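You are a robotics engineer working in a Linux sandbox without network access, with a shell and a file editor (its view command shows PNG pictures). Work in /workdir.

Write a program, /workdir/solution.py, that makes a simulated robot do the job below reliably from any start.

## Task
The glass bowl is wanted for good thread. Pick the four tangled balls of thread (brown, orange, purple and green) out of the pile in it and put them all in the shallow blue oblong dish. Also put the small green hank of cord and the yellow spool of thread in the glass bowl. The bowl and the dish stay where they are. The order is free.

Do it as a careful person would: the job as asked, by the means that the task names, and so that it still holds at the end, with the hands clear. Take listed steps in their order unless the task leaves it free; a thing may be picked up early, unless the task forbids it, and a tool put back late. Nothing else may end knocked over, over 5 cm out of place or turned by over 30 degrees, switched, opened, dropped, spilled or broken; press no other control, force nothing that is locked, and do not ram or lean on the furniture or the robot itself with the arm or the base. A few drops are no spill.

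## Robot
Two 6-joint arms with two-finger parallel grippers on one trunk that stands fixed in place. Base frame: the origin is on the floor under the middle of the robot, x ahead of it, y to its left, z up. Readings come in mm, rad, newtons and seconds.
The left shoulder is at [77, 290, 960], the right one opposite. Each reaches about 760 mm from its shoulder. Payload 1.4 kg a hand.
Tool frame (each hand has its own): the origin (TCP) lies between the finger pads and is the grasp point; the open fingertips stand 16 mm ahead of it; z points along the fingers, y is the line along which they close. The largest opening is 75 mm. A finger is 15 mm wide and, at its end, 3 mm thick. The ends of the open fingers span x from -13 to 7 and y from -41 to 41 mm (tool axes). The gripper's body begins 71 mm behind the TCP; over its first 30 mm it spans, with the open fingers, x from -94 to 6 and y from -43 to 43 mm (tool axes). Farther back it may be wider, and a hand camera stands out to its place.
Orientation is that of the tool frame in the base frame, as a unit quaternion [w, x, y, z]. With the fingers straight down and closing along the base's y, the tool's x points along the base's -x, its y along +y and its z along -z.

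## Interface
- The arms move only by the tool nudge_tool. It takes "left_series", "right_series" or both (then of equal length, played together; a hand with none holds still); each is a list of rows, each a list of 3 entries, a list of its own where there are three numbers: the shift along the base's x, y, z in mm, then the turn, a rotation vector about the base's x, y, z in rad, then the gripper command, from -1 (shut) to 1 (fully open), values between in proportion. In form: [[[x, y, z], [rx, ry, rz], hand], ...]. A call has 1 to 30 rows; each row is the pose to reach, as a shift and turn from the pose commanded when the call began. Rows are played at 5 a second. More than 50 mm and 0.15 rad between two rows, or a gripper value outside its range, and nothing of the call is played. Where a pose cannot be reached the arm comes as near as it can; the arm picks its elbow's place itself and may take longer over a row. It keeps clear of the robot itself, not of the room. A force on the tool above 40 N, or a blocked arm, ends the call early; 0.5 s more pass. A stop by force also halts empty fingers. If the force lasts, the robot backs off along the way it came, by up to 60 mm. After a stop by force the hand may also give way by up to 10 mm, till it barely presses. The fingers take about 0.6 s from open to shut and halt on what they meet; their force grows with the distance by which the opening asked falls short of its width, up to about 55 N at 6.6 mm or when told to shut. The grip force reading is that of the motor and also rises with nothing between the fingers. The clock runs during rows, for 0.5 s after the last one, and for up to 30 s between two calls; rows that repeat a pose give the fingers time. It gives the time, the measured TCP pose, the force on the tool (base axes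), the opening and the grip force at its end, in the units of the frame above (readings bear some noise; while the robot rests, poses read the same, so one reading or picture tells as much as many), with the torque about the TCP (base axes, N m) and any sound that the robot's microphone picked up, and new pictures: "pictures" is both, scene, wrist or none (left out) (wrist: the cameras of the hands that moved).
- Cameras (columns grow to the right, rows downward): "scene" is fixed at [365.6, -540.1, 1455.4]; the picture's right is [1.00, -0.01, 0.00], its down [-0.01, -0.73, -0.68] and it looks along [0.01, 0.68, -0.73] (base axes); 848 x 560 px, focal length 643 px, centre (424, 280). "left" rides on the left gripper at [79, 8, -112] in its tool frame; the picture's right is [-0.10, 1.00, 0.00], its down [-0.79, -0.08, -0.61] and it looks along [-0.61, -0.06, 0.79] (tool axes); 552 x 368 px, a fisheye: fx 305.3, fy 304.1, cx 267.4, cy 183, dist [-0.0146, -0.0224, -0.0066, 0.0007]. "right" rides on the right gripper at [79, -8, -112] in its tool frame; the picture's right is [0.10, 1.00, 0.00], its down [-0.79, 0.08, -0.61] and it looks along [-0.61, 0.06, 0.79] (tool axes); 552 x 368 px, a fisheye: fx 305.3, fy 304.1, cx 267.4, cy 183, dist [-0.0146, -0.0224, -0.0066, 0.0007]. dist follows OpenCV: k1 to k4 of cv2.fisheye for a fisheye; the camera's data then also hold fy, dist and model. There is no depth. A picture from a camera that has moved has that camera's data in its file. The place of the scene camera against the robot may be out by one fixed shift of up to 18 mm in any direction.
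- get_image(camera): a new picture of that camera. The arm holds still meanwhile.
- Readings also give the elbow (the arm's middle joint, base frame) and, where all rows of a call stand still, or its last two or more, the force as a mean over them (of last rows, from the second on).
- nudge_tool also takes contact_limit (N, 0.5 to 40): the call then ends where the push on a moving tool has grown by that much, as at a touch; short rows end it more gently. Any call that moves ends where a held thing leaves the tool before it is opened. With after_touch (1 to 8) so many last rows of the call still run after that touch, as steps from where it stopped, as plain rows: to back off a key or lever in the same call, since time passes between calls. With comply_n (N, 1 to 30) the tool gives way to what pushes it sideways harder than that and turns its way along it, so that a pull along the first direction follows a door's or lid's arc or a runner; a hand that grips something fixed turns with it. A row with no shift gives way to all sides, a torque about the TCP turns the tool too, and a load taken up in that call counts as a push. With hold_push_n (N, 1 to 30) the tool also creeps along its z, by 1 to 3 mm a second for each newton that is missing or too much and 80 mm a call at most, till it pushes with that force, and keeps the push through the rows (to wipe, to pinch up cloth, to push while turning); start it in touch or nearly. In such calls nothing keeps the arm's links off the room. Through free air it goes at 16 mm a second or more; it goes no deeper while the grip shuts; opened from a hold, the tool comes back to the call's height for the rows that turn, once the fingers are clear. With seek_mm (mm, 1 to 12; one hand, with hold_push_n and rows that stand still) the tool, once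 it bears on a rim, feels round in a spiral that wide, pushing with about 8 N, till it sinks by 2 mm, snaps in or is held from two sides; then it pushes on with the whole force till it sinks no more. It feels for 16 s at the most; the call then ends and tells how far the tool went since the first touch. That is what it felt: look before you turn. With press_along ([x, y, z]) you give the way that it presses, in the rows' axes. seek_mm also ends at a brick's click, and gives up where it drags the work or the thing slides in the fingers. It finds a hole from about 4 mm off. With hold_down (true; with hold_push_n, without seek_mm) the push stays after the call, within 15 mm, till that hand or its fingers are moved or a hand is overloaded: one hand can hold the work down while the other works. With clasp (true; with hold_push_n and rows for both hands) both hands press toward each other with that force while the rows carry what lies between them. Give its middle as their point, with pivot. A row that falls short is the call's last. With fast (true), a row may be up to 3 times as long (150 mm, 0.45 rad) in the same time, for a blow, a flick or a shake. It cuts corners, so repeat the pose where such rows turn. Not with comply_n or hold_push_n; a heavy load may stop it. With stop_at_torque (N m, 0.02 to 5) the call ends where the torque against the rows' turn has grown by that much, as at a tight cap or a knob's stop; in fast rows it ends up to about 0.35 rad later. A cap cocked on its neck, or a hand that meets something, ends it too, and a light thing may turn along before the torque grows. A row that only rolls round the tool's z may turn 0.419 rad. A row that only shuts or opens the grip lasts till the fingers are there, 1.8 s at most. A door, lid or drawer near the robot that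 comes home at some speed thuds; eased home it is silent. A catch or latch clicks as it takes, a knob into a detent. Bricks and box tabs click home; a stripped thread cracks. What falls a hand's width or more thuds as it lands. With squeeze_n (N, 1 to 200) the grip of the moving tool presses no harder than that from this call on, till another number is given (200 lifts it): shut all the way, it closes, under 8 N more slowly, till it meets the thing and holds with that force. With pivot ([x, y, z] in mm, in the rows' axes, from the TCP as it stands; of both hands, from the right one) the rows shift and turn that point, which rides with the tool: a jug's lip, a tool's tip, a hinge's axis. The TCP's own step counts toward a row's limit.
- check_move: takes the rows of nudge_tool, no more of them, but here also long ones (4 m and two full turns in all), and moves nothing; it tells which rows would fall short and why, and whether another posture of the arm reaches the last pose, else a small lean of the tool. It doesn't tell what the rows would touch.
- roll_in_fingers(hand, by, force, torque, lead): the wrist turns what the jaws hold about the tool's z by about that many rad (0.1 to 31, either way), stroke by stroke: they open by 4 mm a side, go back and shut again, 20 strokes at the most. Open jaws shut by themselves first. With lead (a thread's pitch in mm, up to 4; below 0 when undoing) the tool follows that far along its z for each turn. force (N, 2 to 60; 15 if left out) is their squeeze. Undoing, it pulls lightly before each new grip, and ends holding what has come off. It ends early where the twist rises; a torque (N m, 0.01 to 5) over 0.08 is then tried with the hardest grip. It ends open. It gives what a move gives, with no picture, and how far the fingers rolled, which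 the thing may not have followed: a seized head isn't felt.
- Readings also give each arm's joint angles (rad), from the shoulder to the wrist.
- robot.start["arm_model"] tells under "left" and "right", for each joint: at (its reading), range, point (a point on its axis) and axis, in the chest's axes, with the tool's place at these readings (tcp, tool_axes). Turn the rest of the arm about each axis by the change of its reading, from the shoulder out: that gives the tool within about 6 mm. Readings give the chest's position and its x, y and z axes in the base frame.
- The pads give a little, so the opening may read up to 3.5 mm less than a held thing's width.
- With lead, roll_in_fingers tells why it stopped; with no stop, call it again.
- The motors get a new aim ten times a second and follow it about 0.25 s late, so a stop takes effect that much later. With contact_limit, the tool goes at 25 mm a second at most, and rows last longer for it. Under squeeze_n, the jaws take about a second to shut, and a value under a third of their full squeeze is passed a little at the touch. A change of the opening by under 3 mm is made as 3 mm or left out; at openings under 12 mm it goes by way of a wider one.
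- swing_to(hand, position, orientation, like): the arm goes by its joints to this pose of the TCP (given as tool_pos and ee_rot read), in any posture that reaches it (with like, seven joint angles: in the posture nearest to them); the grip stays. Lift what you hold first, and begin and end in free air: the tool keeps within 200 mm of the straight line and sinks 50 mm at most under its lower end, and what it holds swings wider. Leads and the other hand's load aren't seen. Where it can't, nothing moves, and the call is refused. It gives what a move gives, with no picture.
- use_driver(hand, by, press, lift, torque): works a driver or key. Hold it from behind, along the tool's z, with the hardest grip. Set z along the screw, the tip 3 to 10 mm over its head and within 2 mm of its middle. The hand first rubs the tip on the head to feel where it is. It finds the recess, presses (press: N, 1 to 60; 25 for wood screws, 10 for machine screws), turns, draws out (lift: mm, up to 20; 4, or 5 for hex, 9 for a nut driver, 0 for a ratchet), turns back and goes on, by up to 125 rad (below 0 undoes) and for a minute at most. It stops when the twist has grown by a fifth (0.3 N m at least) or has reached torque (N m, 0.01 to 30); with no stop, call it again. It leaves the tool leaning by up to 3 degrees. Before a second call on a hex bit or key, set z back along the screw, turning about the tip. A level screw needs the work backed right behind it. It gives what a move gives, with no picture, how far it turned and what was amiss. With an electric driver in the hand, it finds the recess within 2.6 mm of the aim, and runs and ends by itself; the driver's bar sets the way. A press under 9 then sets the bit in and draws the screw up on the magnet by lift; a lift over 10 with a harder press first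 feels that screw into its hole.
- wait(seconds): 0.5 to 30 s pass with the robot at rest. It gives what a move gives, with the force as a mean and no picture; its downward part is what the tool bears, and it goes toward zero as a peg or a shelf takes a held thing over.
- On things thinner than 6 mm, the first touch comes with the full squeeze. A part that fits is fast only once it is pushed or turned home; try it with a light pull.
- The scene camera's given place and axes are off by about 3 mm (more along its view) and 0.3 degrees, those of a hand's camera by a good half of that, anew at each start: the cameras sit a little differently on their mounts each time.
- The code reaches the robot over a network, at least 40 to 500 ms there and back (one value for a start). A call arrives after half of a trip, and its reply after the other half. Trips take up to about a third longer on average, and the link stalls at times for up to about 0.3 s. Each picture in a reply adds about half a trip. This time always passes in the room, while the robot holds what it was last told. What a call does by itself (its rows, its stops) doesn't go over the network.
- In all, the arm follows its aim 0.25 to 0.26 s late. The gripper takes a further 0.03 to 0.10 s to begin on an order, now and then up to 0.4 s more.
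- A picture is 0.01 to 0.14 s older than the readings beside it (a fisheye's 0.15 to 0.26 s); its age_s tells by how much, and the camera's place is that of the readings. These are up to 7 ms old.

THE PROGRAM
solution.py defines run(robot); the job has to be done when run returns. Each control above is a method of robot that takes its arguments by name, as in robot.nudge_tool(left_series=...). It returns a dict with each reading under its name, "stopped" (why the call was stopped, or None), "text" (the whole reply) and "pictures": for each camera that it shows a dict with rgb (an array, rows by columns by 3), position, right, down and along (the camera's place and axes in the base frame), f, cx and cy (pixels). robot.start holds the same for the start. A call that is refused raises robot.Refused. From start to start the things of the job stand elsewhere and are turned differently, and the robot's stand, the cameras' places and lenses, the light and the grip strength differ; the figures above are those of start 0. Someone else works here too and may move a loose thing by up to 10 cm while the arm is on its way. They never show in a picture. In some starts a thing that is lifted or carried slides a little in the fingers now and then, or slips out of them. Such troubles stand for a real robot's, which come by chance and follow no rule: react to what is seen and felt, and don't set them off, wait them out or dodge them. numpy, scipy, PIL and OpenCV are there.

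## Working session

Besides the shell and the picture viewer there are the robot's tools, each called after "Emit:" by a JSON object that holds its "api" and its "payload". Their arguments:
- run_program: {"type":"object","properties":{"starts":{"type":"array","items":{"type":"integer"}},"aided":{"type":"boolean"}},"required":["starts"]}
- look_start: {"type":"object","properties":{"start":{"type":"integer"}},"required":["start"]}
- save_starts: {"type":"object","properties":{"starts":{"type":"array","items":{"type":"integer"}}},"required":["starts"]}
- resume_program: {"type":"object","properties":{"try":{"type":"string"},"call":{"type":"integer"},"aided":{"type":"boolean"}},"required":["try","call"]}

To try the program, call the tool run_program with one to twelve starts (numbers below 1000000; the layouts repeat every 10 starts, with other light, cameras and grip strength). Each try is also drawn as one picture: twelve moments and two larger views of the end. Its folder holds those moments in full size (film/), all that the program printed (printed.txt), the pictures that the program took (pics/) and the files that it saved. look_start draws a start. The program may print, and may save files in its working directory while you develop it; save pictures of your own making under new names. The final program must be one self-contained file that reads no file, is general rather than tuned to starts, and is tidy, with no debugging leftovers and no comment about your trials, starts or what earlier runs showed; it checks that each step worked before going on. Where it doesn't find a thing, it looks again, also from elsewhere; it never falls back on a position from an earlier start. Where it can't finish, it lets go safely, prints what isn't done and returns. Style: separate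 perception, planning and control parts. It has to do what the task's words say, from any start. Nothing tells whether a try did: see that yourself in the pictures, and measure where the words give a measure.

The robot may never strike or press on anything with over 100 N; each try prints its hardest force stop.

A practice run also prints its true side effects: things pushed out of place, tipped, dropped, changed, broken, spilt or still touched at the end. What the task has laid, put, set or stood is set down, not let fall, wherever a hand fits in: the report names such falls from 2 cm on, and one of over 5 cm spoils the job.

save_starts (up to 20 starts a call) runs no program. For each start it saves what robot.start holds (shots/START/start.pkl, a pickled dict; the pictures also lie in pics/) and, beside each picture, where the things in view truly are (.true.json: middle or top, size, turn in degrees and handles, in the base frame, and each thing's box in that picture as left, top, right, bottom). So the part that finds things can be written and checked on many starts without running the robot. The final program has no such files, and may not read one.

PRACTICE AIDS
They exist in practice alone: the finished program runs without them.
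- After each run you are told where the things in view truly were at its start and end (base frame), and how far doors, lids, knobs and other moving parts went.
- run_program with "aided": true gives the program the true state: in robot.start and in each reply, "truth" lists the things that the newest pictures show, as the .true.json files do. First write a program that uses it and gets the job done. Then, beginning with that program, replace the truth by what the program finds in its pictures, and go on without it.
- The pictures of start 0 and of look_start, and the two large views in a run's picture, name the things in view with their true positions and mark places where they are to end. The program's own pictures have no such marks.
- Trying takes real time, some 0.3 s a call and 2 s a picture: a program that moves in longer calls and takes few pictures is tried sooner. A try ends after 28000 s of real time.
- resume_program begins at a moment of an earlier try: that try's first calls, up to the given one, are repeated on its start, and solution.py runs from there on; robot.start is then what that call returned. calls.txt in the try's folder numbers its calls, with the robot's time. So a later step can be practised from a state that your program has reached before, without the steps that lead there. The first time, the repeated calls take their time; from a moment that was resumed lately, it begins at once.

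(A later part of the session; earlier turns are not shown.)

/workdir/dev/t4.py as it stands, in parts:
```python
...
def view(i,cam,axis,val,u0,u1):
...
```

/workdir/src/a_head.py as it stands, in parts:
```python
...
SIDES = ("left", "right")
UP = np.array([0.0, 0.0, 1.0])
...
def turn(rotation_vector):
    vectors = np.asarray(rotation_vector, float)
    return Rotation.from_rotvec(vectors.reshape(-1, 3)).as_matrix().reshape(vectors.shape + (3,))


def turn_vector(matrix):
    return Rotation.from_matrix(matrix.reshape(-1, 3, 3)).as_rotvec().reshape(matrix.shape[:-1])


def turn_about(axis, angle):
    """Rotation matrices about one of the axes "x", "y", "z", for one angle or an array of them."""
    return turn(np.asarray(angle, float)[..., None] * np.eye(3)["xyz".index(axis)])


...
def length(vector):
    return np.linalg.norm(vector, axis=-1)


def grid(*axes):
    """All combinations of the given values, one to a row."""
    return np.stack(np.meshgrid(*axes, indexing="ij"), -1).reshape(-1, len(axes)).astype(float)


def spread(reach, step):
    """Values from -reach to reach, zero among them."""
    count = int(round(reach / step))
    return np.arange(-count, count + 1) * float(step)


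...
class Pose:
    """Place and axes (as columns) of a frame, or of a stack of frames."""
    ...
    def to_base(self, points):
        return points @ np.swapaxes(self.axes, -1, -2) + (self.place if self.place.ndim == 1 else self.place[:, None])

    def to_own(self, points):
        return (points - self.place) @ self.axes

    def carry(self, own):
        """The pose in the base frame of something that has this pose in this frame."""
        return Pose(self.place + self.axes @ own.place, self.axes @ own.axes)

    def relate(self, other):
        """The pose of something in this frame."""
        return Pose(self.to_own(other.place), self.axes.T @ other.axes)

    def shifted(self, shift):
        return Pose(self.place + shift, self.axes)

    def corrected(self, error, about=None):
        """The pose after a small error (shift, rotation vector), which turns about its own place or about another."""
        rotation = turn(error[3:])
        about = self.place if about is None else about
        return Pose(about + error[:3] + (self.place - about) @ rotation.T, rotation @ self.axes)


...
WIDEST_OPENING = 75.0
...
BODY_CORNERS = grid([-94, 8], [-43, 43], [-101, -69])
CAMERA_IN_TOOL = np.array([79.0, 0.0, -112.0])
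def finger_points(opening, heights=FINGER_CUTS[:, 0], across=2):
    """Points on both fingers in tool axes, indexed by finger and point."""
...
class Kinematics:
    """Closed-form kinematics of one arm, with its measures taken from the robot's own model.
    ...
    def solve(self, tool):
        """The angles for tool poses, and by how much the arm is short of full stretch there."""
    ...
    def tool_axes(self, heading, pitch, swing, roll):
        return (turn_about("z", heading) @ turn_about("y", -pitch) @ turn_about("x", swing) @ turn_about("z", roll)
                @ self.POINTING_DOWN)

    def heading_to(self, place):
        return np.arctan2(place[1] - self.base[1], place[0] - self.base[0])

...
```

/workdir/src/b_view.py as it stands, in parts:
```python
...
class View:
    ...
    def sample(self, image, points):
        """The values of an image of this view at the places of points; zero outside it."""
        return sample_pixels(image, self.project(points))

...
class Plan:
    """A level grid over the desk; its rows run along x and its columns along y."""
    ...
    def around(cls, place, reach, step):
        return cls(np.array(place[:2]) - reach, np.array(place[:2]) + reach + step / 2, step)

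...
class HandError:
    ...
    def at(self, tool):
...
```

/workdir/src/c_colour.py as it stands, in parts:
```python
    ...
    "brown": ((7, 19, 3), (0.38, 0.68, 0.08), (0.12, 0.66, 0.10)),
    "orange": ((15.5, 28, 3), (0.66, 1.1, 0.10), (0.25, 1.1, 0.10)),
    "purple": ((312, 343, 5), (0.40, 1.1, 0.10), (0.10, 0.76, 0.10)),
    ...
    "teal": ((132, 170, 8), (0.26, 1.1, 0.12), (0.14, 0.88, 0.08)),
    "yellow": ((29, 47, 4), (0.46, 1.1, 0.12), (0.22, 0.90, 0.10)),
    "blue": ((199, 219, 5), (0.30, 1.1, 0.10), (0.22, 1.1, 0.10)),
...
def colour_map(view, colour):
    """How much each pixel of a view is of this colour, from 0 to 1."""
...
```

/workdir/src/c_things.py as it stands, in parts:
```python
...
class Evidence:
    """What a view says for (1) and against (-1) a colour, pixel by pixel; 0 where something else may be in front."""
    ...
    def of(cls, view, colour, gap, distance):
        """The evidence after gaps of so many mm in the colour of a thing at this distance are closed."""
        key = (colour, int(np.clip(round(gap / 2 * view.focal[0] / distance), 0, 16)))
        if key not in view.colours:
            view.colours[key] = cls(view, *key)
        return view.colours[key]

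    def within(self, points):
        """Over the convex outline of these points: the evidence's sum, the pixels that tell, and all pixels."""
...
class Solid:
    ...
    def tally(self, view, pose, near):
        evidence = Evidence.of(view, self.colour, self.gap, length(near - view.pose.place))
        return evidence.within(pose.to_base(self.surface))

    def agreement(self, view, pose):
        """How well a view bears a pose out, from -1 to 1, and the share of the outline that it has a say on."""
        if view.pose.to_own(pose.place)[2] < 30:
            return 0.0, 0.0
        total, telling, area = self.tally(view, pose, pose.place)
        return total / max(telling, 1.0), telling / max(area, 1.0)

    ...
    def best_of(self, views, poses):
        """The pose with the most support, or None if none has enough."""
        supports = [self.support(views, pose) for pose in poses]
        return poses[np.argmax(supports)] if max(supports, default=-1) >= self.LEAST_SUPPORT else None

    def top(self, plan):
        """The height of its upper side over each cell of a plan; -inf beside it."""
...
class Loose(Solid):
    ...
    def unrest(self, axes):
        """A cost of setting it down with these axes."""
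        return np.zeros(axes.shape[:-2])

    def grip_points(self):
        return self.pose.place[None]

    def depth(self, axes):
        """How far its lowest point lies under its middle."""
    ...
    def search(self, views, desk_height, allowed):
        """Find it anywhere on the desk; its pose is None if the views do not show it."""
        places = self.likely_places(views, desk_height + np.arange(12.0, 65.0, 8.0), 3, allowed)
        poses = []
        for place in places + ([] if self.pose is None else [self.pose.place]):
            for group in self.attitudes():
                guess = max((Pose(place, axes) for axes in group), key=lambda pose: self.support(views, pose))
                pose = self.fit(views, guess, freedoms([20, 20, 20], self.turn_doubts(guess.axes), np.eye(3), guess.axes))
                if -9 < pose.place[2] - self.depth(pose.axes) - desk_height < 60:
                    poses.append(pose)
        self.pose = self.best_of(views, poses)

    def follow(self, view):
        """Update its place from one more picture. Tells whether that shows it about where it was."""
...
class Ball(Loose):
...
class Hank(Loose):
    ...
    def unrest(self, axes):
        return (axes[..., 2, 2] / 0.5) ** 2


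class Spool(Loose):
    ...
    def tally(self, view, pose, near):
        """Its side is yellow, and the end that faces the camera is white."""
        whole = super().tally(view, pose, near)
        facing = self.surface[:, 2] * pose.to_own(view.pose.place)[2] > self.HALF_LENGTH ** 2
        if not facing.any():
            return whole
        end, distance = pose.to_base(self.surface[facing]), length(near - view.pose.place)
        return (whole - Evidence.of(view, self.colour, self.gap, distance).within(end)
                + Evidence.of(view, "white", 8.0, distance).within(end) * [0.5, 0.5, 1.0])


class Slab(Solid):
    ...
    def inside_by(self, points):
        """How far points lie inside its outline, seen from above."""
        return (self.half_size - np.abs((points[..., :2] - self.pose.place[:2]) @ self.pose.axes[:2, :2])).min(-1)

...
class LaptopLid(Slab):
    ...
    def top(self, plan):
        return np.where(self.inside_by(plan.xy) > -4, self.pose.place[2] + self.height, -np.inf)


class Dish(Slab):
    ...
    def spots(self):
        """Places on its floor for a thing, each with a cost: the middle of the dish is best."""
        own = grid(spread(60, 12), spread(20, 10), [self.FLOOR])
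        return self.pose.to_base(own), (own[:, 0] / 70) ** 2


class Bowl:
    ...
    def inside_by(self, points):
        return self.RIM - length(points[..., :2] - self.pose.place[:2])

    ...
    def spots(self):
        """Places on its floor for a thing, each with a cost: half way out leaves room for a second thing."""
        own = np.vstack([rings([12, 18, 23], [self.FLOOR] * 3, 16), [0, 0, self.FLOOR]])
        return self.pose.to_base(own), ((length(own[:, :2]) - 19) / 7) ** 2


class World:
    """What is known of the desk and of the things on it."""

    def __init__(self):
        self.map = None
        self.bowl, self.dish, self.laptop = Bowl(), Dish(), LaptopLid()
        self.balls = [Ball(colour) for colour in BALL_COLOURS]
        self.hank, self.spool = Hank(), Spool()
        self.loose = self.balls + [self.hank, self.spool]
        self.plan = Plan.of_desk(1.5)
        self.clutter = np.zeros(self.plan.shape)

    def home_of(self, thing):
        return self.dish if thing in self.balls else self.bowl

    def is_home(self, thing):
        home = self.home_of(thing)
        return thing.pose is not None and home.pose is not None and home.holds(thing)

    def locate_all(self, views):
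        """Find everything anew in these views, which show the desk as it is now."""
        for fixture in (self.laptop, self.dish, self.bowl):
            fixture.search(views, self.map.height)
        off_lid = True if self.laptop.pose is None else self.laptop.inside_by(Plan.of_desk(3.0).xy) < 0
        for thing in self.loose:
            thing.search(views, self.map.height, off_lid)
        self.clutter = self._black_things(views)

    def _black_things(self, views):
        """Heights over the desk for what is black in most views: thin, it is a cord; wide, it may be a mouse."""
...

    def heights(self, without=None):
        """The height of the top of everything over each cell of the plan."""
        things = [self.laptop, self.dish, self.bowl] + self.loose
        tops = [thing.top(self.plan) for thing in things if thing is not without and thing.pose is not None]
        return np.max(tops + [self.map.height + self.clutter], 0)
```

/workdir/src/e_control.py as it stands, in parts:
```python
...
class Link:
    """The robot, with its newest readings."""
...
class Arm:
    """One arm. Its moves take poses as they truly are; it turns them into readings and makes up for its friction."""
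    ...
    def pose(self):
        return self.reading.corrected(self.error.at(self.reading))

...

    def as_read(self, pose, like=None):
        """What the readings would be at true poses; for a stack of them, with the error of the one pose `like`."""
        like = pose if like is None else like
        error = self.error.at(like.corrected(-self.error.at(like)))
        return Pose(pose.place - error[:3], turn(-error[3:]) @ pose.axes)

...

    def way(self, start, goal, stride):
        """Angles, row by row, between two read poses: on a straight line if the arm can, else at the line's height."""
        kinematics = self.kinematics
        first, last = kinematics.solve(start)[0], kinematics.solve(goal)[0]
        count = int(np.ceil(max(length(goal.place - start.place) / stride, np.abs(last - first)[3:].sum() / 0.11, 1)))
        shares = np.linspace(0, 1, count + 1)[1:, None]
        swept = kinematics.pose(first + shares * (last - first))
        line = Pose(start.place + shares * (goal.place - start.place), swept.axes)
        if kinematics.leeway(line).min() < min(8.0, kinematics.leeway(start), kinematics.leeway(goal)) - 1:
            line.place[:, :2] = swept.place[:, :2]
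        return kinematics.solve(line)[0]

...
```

```bash
cd /workdir; python - <<'E'
s=open('src/c_colour.py').read()
s=s.replace('"orange": ((15.5, 28, 3), (0.66, 1.1, 0.10)','"orange": ((14.5, 25, 3), (0.63, 1.1, 0.10)')
s=s.replace('"yellow": ((29, 47, 4), (0.46, 1.1, 0.12)','"yellow": ((24.5, 49, 3), (0.38, 1.1, 0.12)')
open('src/c_colour.py','w').write(s)
s=open('src/c_things.py').read()
s=s.replace('''        self.pose = self.best_of(views, poses)

    def follow''','''        self.pose = self.best_of(views, [pose for pose in poses if self._witnesses(views, pose) >= 2])

    def _witnesses(self, views, pose):
        return sum(np.prod(self.agreement(view, pose)) > 0.15 for view in views)

    def follow''')
s=s.replace('''        whole = super().tally(view, pose, near)
        facing = self.surface[:, 2] * pose.to_own(view.pose.place)[2] > self.HALF_LENGTH ** 2
        if not facing.any():
            return whole
        end, distance = pose.to_base(self.surface[facing]), length(near - view.pose.place)
        return (whole - Evidence.of(view, self.colour, self.gap, distance).within(end)
                + Evidence.of(view, "white", 8.0, distance).within(end) * [0.5, 0.5, 1.0])
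''','''        distance = length(near - view.pose.place)
        yellow, white = Evidence.of(view, self.colour, self.gap, distance), Evidence.of(view, "white", 8.0, distance)
        thread = pose.to_base(self.surface * [0.92, 0.92, 0.96])
        facing = self.surface[:, 2] * pose.to_own(view.pose.place)[2] > self.HALF_LENGTH ** 2
        if not facing.any():
            return yellow.within(thread)
        return (yellow.within(thread) - yellow.within(thread[facing])
                + white.within(pose.to_base(self.surface[facing])) * [0.5, 0.5, 1.0])
''')
old=s[s.index("        self.clutter = self._black_things(views)"):s.index("    def heights(self")]
s=s.replace(old,'''        black = self._black(views)
        wide = cv2.morphologyEx(np.uint8(black), cv2.MORPH_OPEN, cv2.getStructuringElement(cv2.MORPH_ELLIPSE, (21, 21)))
        self.clutter = np.maximum(self.CORD_HEIGHT * black, self.MOUSE_HEIGHT * wide)

    def note_cord(self, view, place):
        """Add the cord that a close picture shows about a place."""
        near = length(self.plan.xy - place[:2]) < 60
        self.clutter = np.maximum(self.clutter, self.CORD_HEIGHT * (self._black([view]) & near))

    def _black(self, views):
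        """Where the desk is black in most views: if thin, that is a cord; if wide, it may be a mouse."""
        points = self.plan.points(self.map.height + 3)
        black = sum(view.sample(colour_map(view, "black") * view.free, points) for view in views)
        black = black / (sum(view.sample(view.free, points) for view in views) + 0.4) > 0.35
        for container in (self.bowl, self.dish):
            if container.pose is not None:
                black &= container.inside_by(self.plan.xy) < 0
        return black

''')
s=s.replace('''    """What is known of the desk and of the things on it."""
''','''    """What is known of the desk and of the things on it."""
    CORD_HEIGHT, MOUSE_HEIGHT = 5.5, 35.0
''')
open('src/c_things.py','w').write(s)
E
cat > src/d_plan.py <<'E'


# ----------------------------------------------------------------------------------------------------------------------
# Planning
# ----------------------------------------------------------------------------------------------------------------------

YAWS = np.radians(np.arange(0, 360, 10))
LEANS = np.radians(spread(45, 7.5))  # about the line along which the fingers close
SLOPES = np.radians(spread(18, 6))  # of that line
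HAND_ATTITUDES = (turn_about("z", YAWS)[:, None, None] @ turn_about("x", SLOPES)[:, None] @ turn_about("y", LEANS)
                  @ Kinematics.POINTING_DOWN).reshape(len(YAWS), -1, 3, 3)
BULK = np.vstack([BODY_CORNERS, CAMERA_IN_TOOL + grid([-10, 20], [-22, 22], [-22, 6])])
FINGER_LEVELS = (np.array([16.0, 11.0]), np.array([5.0, -1, -8, -15, -22, -29, -36, -44, -53]))  # tips, the rest
PAD_MIDDLE = -3.0  # along the tool's x


class Terrain:
    """A height map. The hands come straight down on it and leave straight up, so only their lowest poses need checks."""
    MARGINS = np.array([0.0, 1.5, 3.0, 4.5, 6.0, 9.0, 13.5])

    def __init__(self, plan, heights):
        self.plan = plan
        discs = [np.uint8(length(Plan.around((0, 0), margin, plan.step).xy) <= margin + 0.1) for margin in self.MARGINS]
        self.widened = np.dstack([cv2.dilate(np.float32(np.maximum(heights, 0)), disc) for disc in discs])

    def _under(self, points):
        cells = np.clip(np.rint(self.plan.cells(points)).astype(int), 0, np.array(self.plan.shape) - 1)
        return self.widened[cells[..., 0], cells[..., 1]]

    def clearance(self, points):
        """The least distance of each set of points from the terrain, up to the widest margin; below 0 inside it."""
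        above = np.float32(points[..., 2:]) - self._under(points)
        beside = np.hypot(np.float32(self.MARGINS[1:] - 0.75), np.maximum(above[..., 1:], 0)).min(-1)
        return np.minimum(np.minimum(beside, above[..., 0]), self.MARGINS[-1]).min(-1)

    def lift(self, points):
        """How far points must be raised to pass over the terrain, give or take the widest margin."""
        return (self._under(points)[..., -1] - points[..., 2]).max()


def crowding(clearance):
    """A cost that is slight from about 8 mm of clearance on, and high at a touch."""
    return 10 * np.exp(-np.maximum(clearance, 0) / 3) - np.minimum(clearance, 0)


def hand_points(opening):
    return np.vstack([finger_points(opening, np.concatenate(FINGER_LEVELS), 3).reshape(-1, 3), BULK])


def hand_crowding(terrain, tools, openings):
    """The crowding of the hand at each of the tool poses, with its fingers at each of the openings in turn."""
    parts = [np.vstack([finger_points(opening, levels, 3).reshape(-1, 3) for opening in openings]) for levels in FINGER_LEVELS]
    return sum(crowding(terrain.clearance(tools.to_base(points))) for points in parts + [BULK])


def posture_cost(arm, tools):
    """A cost that is least for a hand that points down and is well within reach."""
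    leeway = arm.leeway(tools)
    tilt, slope = np.arccos(np.clip(-tools.axes[..., 2, 2], -1, 1)), np.arcsin(tools.axes[..., 2, 1])
    return np.where(leeway > 4, 10 * np.exp(-np.maximum(leeway, 0) / 10), np.inf) + (tilt / 0.5) ** 2 + (slope / 0.25) ** 2


def attitude_costs(arm, place):
    return posture_cost(arm, Pose(np.broadcast_to(place, HAND_ATTITUDES.shape[:2] + (3,)), HAND_ATTITUDES))


def turning_cost(arm, axes):
    return 0.5 * length(turn_vector(axes @ arm.pose.axes.T))


def shortlist(costs, per_yaw):
    """The cheapest attitudes of each yaw, as an index into HAND_ATTITUDES."""
    yaws, others = np.repeat(np.arange(len(costs)), per_yaw), np.argsort(costs, 1)[:, :per_yaw].ravel()
    good = costs[yaws, others] < costs.min() + 12
    return yaws[good], others[good]


@dataclass
class Step:
    """A pose in which an arm grips a thing or lets it go, with the opening for going there or away."""
    cost: float
    arm: "Arm"
    thing: Loose
    tool: Pose
    opening: float


def cheapest(steps):
    return min((step for step in steps if step is not None and np.isfinite(step.cost)), key=lambda step: step.cost, default=None)


def plan_grip(world, arm, thing, stay=False):
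    """The best grip on a thing from which the same arm can also set it down; with stay, near the hand's attitude."""
    home = world.home_of(thing)
    at_home = attitude_costs(arm, home.pose.place + (home.FLOOR + thing.depth(thing.pose.axes)) * UP)
    point = thing.grip_point()
    costs = (attitude_costs(arm, point) + (at_home.min(0) if thing.fussiness else at_home.min())
             + thing.fussiness * (HAND_ATTITUDES[..., 1] @ thing.pose.axes[:, 2]) ** 2
             + stay * turning_cost(arm, HAND_ATTITUDES))
    chosen = shortlist(costs, 5)
    if len(chosen[0]) == 0:
        return None
    which, depth, aside = grid(np.arange(len(chosen[0])), [-3, 1, 4, 7, 10], [-3, 0, 3]).T
    axes, costs = HAND_ATTITUDES[chosen][which.astype(int)], costs[chosen][which.astype(int)]
    in_tool = np.column_stack([np.full(len(axes), PAD_MIDDLE), aside, depth])
    tools = Pose(point - np.einsum("nij,nj->ni", axes, in_tool), axes)
    costs = costs + (depth / 6) ** 2 + (aside / 5) ** 2
    widths = 5 * np.round(np.ptp(axes[..., 1] @ thing.pose.axes @ thing.surface.T, axis=1) / 5)
    others, itself = Terrain(world.plan, world.heights(without=thing)), Terrain(world.plan, thing.top(world.plan))
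    steps = []
    for width in np.unique(widths):
        some = tools[widths == width]
        for opening in np.unique(np.minimum(width + np.array([12, 20, 30]), WIDEST_OPENING)):
            total = (costs[widths == width] + hand_crowding(others, some, [opening, (opening + width) / 2 - 3, width - 6])
                     + 0.6 * crowding(itself.clearance(some.to_base(hand_points(opening)))))
            steps.append(Step(total.min(), arm, thing, some[total.argmin()], opening))
    return cheapest(steps)


def plan_release(world, arm, thing, hold, opening, spots, spot_costs):
    """The best pose in which to set a thing down on one of some spots; hold is its pose in the tool's frame."""
    middle = spots.mean(0) + thing.radius * UP
    costs = attitude_costs(arm, middle) + thing.unrest(HAND_ATTITUDES @ hold.axes) + turning_cost(arm, HAND_ATTITUDES)
    chosen = shortlist(costs, 3)
    if len(chosen[0]) == 0:
        return None
    which, spot = grid(np.arange(len(chosen[0])), np.arange(len(spots))).astype(int).T
    axes = HAND_ATTITUDES[chosen][which]
    own_axes = axes @ hold.axes
    resting = Pose(spots[spot] + (thing.depth(own_axes) + 1.0)[:, None] * UP, own_axes)
    tools = Pose(resting.place - axes @ hold.place, axes)
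    terrain = Terrain(world.plan, world.heights(without=thing))
    outline = resting.shifted(6 * UP).to_base(thing.surface[::3] if len(thing.surface) > 60 else thing.surface)
    total = (posture_cost(arm, tools) + thing.unrest(own_axes) + turning_cost(arm, axes) + spot_costs[spot]
             + hand_crowding(terrain, tools, [opening]) + 2 * crowding(terrain.clearance(outline)))
    return cheapest([Step(total.min(), arm, thing, tools[total.argmin()], opening)])


def carrying_height(world, arm, thing, hold, start, goal):
    """The height of the tool at which the hand and what it holds clear everything between two poses."""
    way = arm.kinematics.pose(arm.way(arm.as_read(start), arm.as_read(goal), 8.0))
    way = way.corrected(arm.error.at(arm.reading))
    way.place[:, 2] = 0
    points = np.vstack([hand_points(arm.opening), hold.to_base(thing.surface)])
    return Terrain(world.plan, world.heights(without=thing)).lift(way.to_base(points)) + 18


def viewing_pose(arm, place, distance, roll):
    """A tool pose from which the hand's camera sees a place at this distance, a little over the fingertips."""
    kinematics = arm.kinematics
    axes = kinematics.tool_axes(kinematics.heading_to(place), np.radians(np.arange(0, 50, 2.5)), 0.0, roll)
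    tools = Pose(place - axes @ (CAMERA_IN_TOOL + distance * np.array([-np.sin(0.36), 0, np.cos(0.36)])), axes)
    return tools[np.argmax(np.minimum(arm.leeway(tools), 20))]
E
python - <<'E'
s=open('/workdir/src/c_things.py').read()
s=s.replace('''    def grip_points(self):
        return self.pose.place[None]
''','''    def grip_point(self):
        return self.pose.place
''')
s=s.replace('''
    def grip_points(self):
        return self.pose.place[None] - 2 * UP
''','')
s=s.replace('''    def grip_points(self):
        return self.pose.place[None] + 10''','''    def grip_point(self):
        return self.pose.place + 10''')
open('/workdir/src/c_things.py','w').write(s)
s=open('/workdir/src/e_control.py').read()
old=s[s.index("    def as_read"):s.index("    def way(")]
s=s.replace(old,'''    def as_read(self, poses):
        """What the readings would be at true poses; for a stack of them, with the error of a typical one."""
        typical = poses
        if poses.place.ndim > 1:
            middle = poses.place.reshape(-1, 3).mean(0)
            typical = Pose(middle, self.kinematics.tool_axes(self.kinematics.heading_to(middle), 0.45, 0.0, 0.0))
        error = self.error.at(typical.corrected(-self.error.at(typical)))
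        return Pose(poses.place - error[:3], turn(-error[3:]) @ poses.axes)

    def leeway(self, poses):
        return self.kinematics.leeway(self.as_read(poses))

''')
open('/workdir/src/e_control.py','w').write(s)
E
cat > dev/t18.py <<'E'
exec(open('/workdir/dev/lib.py').read())
Ws=pickle.load(open('dev/worlds.pkl','rb'))
st=pickle.load(open('shots/0/start.pkl','rb'))
class R: start=st
L=Link(R); arms=[Arm(L,s) for s in SIDES]
def d(s):
    if s is None: return 'none'
    a,_=s.arm.kinematics.solve(s.tool); rel=s.tool.to_own(s.thing.pose.place)
    return '%s %5.1f op%2.0f tilt%2.0f slope%3.0f roll%4.0f lee%3.0f'%(s.arm.side[0],s.cost,s.opening,np.degrees(np.arccos(-s.tool.axes[2,2])),np.degrees(np.arcsin(s.tool.axes[2,1])),np.degrees(a[5]),s.arm.leeway(s.tool))
for i in map(int,sys.argv[1:]):
    W=World(); W.__dict__.update(Ws[i]); W.map=type('M',(),{'height':Ws[i]['h']})()
    W.balls=[Ball(b.colour) for b in W.balls]; old=W.loose; W.hank,W.spool=Hank(),Spool(); W.loose=W.balls+[W.hank,W.spool]
    for a,b in zip(W.loose,old): a.pose=b.pose
    print('layout',i,W.bowl.pose.place)
    for n in range(6):
        todo=[b for b in W.balls if not W.is_home(b)]
        if n==0: todo=todo[:1]
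        if not todo: todo=[t for t in (W.hank,W.spool) if not W.is_home(t)][:1]
        t0=time.time(); g=cheapest([plan_grip(W,a,t) for a in arms for t in todo]); t1=time.time()
        hold=g.tool.relate(g.thing.pose); hold.place[1]=0
        r=plan_release(W,g.arm,g.thing,hold,g.opening-5,*W.home_of(g.thing).spots())
        g.thing.pose=r.tool.carry(hold)
        print('  %-6s'%g.thing.name[:6],d(g),hold.place,'|',d(r),W.home_of(g.thing).pose.to_own(g.thing.pose.place),'%.1f %.1f'%(t1-t0,time.time()-t1))
E
python dev/t18.py 0 4 6 8 10
```

```text
layout 0 [520.1  52.9 741.7]
  brown  l   4.8 op55 tilt23 slope -6 roll -12 lee 58 [-3.  0.  4.] | l   7.6 op50 tilt38 slope  0 roll  15 lee 54 [12.   0.  21.5] 0.9 0.2
  green  l   8.3 op47 tilt23 slope  0 roll  -2 lee 92 [-3.  0.  7.] | l   6.9 op42 tilt38 slope  0 roll  22 lee 92 [60.  10.  21.5] 2.4 0.2
  orange r   6.0 op47 tilt23 slope -6 roll  44 lee 26 [-3.  0.  7.] | r   3.0 op42 tilt 0 slope  0 roll -15 lee 86 [-48.   20.   21.4] 1.7 0.2
  purple r   8.7 op47 tilt45 slope  0 roll  -6 lee 74 [-3.  0. 10.] | r   3.2 op42 tilt 6 slope  6 roll -13 lee 50 [-36.  -20.   21.3] 0.8 0.2
  hank   l  20.9 op62 tilt25 slope-12 roll 108 lee 14 [-3.  0. 10.] | l   5.5 op57 tilt23 slope  0 roll  27 lee 52 [12.  0. 21.] 0.3 0.1
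  spool  l   0.9 op55 tilt 8 slope  0 roll -65 lee111 [-4.3  0.  10.9] | l   7.1 op50 tilt 8 slope  0 roll-103 lee 39 [-21.2  -8.8  35.5] 0.7 0.1
layout 4 [568.8   0.8 742.1]
  brown  r   6.7 op65 tilt38 slope  0 roll  -1 lee 54 [-3.  0.  4.] | r   4.0 op60 tilt 8 slope  0 roll -13 lee 70 [ 0.  20.  21.4] 0.8 0.1
  green  r  12.3 op47 tilt25 slope 12 roll -63 lee 24 [-3.  0. 10.] | r   2.7 op42 tilt 8 slope  0 roll -11 lee 34 [-12.  -20.   21.5] 2.3 0.2
  orange r  11.1 op47 tilt25 slope-12 roll  42 lee 33 [-3.  0. 10.] | r   3.3 op42 tilt 8 slope  0 roll  -6 lee 80 [-60.   20.   21.5] 1.5 0.2
  purple r   9.1 op47 tilt45 slope  0 roll  -9 lee 62 [-3.  0. 10.] | r   3.3 op42 tilt 8 slope  0 roll -20 lee 53 [60.  20.  21.5] 0.7 0.2
  hank   l  19.8 op55 tilt30 slope  0 roll -65 lee 19 [-3.  0. 10.] | l   5.9 op50 tilt38 slope  0 roll   9 lee 45 [16.6 -6.9 23.7] 0.5 0.1
  spool  l   3.4 op55 tilt30 slope  0 roll  -9 lee148 [2.  0.  9.7] | l   5.3 op50 tilt30 slope  0 roll  10 lee 49 [-21.2   8.8  35.5] 0.6 0.1
layout 6 [518.   47.1 744.1]
  brown  l   4.7 op65 tilt23 slope -6 roll  -1 lee 63 [-3.  0.  4.] | l   7.6 op60 tilt38 slope  0 roll  15 lee 52 [12.  -0.  21.5] 0.8 0.2
  orange r   8.2 op47 tilt23 slope -6 roll  55 lee 26 [-3.  0.  7.] | r   2.9 op42 tilt 0 slope  0 roll -14 lee 90 [-48.   20.   21.4] 2.4 0.2
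  green  l   8.2 op47 tilt23 slope  0 roll  -1 lee 91 [-3.  0.  7.] | l   7.0 op42 tilt38 slope  0 roll   4 lee 99 [60.  10.  21.5] 1.6 0.2
  purple r   7.9 op47 tilt38 slope  0 roll  -6 lee 51 [-3.  0. 10.] | r   2.9 op42 tilt 0 slope  0 roll -13 lee 51 [-48.  -20.   21.4] 0.8 0.2
  hank   l  10.5 op55 tilt 6 slope -6 roll 101 lee 45 [-3.  0. 10.] | l   5.3 op50 tilt23 slope  0 roll  28 lee 45 [18.   0.  21.2] 0.7 0.1
  spool  l   1.0 op55 tilt 8 slope  0 roll  54 lee 82 [-4.3  0.  10.9] | l   6.5 op50 tilt 8 slope  0 roll-102 lee 33 [-16.3 -16.3  35.5] 0.7 0.1
layout 8 [571.8  95.5 737.7]
  brown  l   6.1 op65 tilt31 slope -6 roll  -7 lee 62 [-3.  0.  7.] | l   5.9 op60 tilt38 slope  0 roll   9 lee 47 [12.   0.  21.3] 0.6 0.2
  green  l   8.8 op47 tilt30 slope  0 roll  -8 lee 92 [-3.  0.  7.] | l   7.1 op42 tilt38 slope  0 roll  14 lee 66 [ 60.  -10.   21.4] 1.8 0.1
  orange l   7.7 op47 tilt12 slope-12 roll 100 lee 33 [-3.  0.  7.] | l   7.7 op42 tilt45 slope  0 roll  21 lee 30 [-48.   10.   21.3] 1.2 0.1
  purple l  12.0 op47 tilt38 slope  0 roll  49 lee 38 [-3.  0. 10.] | l  26.9 op42 tilt38 slope -6 roll   2 lee 19 [-12.  -20.   21.4] 0.5 0.1
  hank   l  15.0 op60 tilt45 slope  0 roll -34 lee 28 [-3.  0.  7.] | l   6.4 op55 tilt30 slope  0 roll  20 lee 49 [18.   0.  23.4] 0.3 0.1
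  spool  l   2.0 op55 tilt23 slope  0 roll -10 lee153 [ 0.8  0.  10.2] | l   3.2 op50 tilt23 slope  0 roll  12 lee 50 [-18.    0.   35.5] 0.5 0.1
layout 10 [519.5   0.3 741. ]
  brown  r   4.9 op65 tilt23 slope  0 roll 107 lee 26 [-3.  0.  7.] | r   2.6 op60 tilt 0 slope  0 roll -14 lee 89 [-0.  20.  21.4] 0.8 0.2
  orange r   6.8 op47 tilt30 slope  0 roll  60 lee 40 [-3.  0.  7.] | r   2.8 op42 tilt 0 slope  0 roll -11 lee 53 [-12.  -20.   21.4] 2.4 0.2
  green  r   6.5 op47 tilt23 slope  6 roll -56 lee 49 [-3.  0.  7.] | r   2.9 op42 tilt 0 slope  0 roll -19 lee 47 [ 48.  -10.   21.4] 1.6 0.2
  purple r   8.2 op47 tilt38 slope  0 roll  -3 lee 78 [-3.  0. 10.] | r   3.1 op42 tilt 0 slope  0 roll  -6 lee 99 [-60.   20.   21.4] 0.8 0.2
  hank   l   8.3 op42 tilt30 slope  0 roll -29 lee 74 [-3.  0. 10.] | l   4.8 op37 tilt23 slope  0 roll  13 lee 58 [-16.6   6.9  23.7] 0.6 0.1
  spool  l   1.9 op55 tilt15 slope  0 roll -93 lee 67 [-5.6  0.  10.7] | l  10.7 op50 tilt16 slope  6 roll-111 lee 18 [23.   0.  36.8] 0.8 0.1
```

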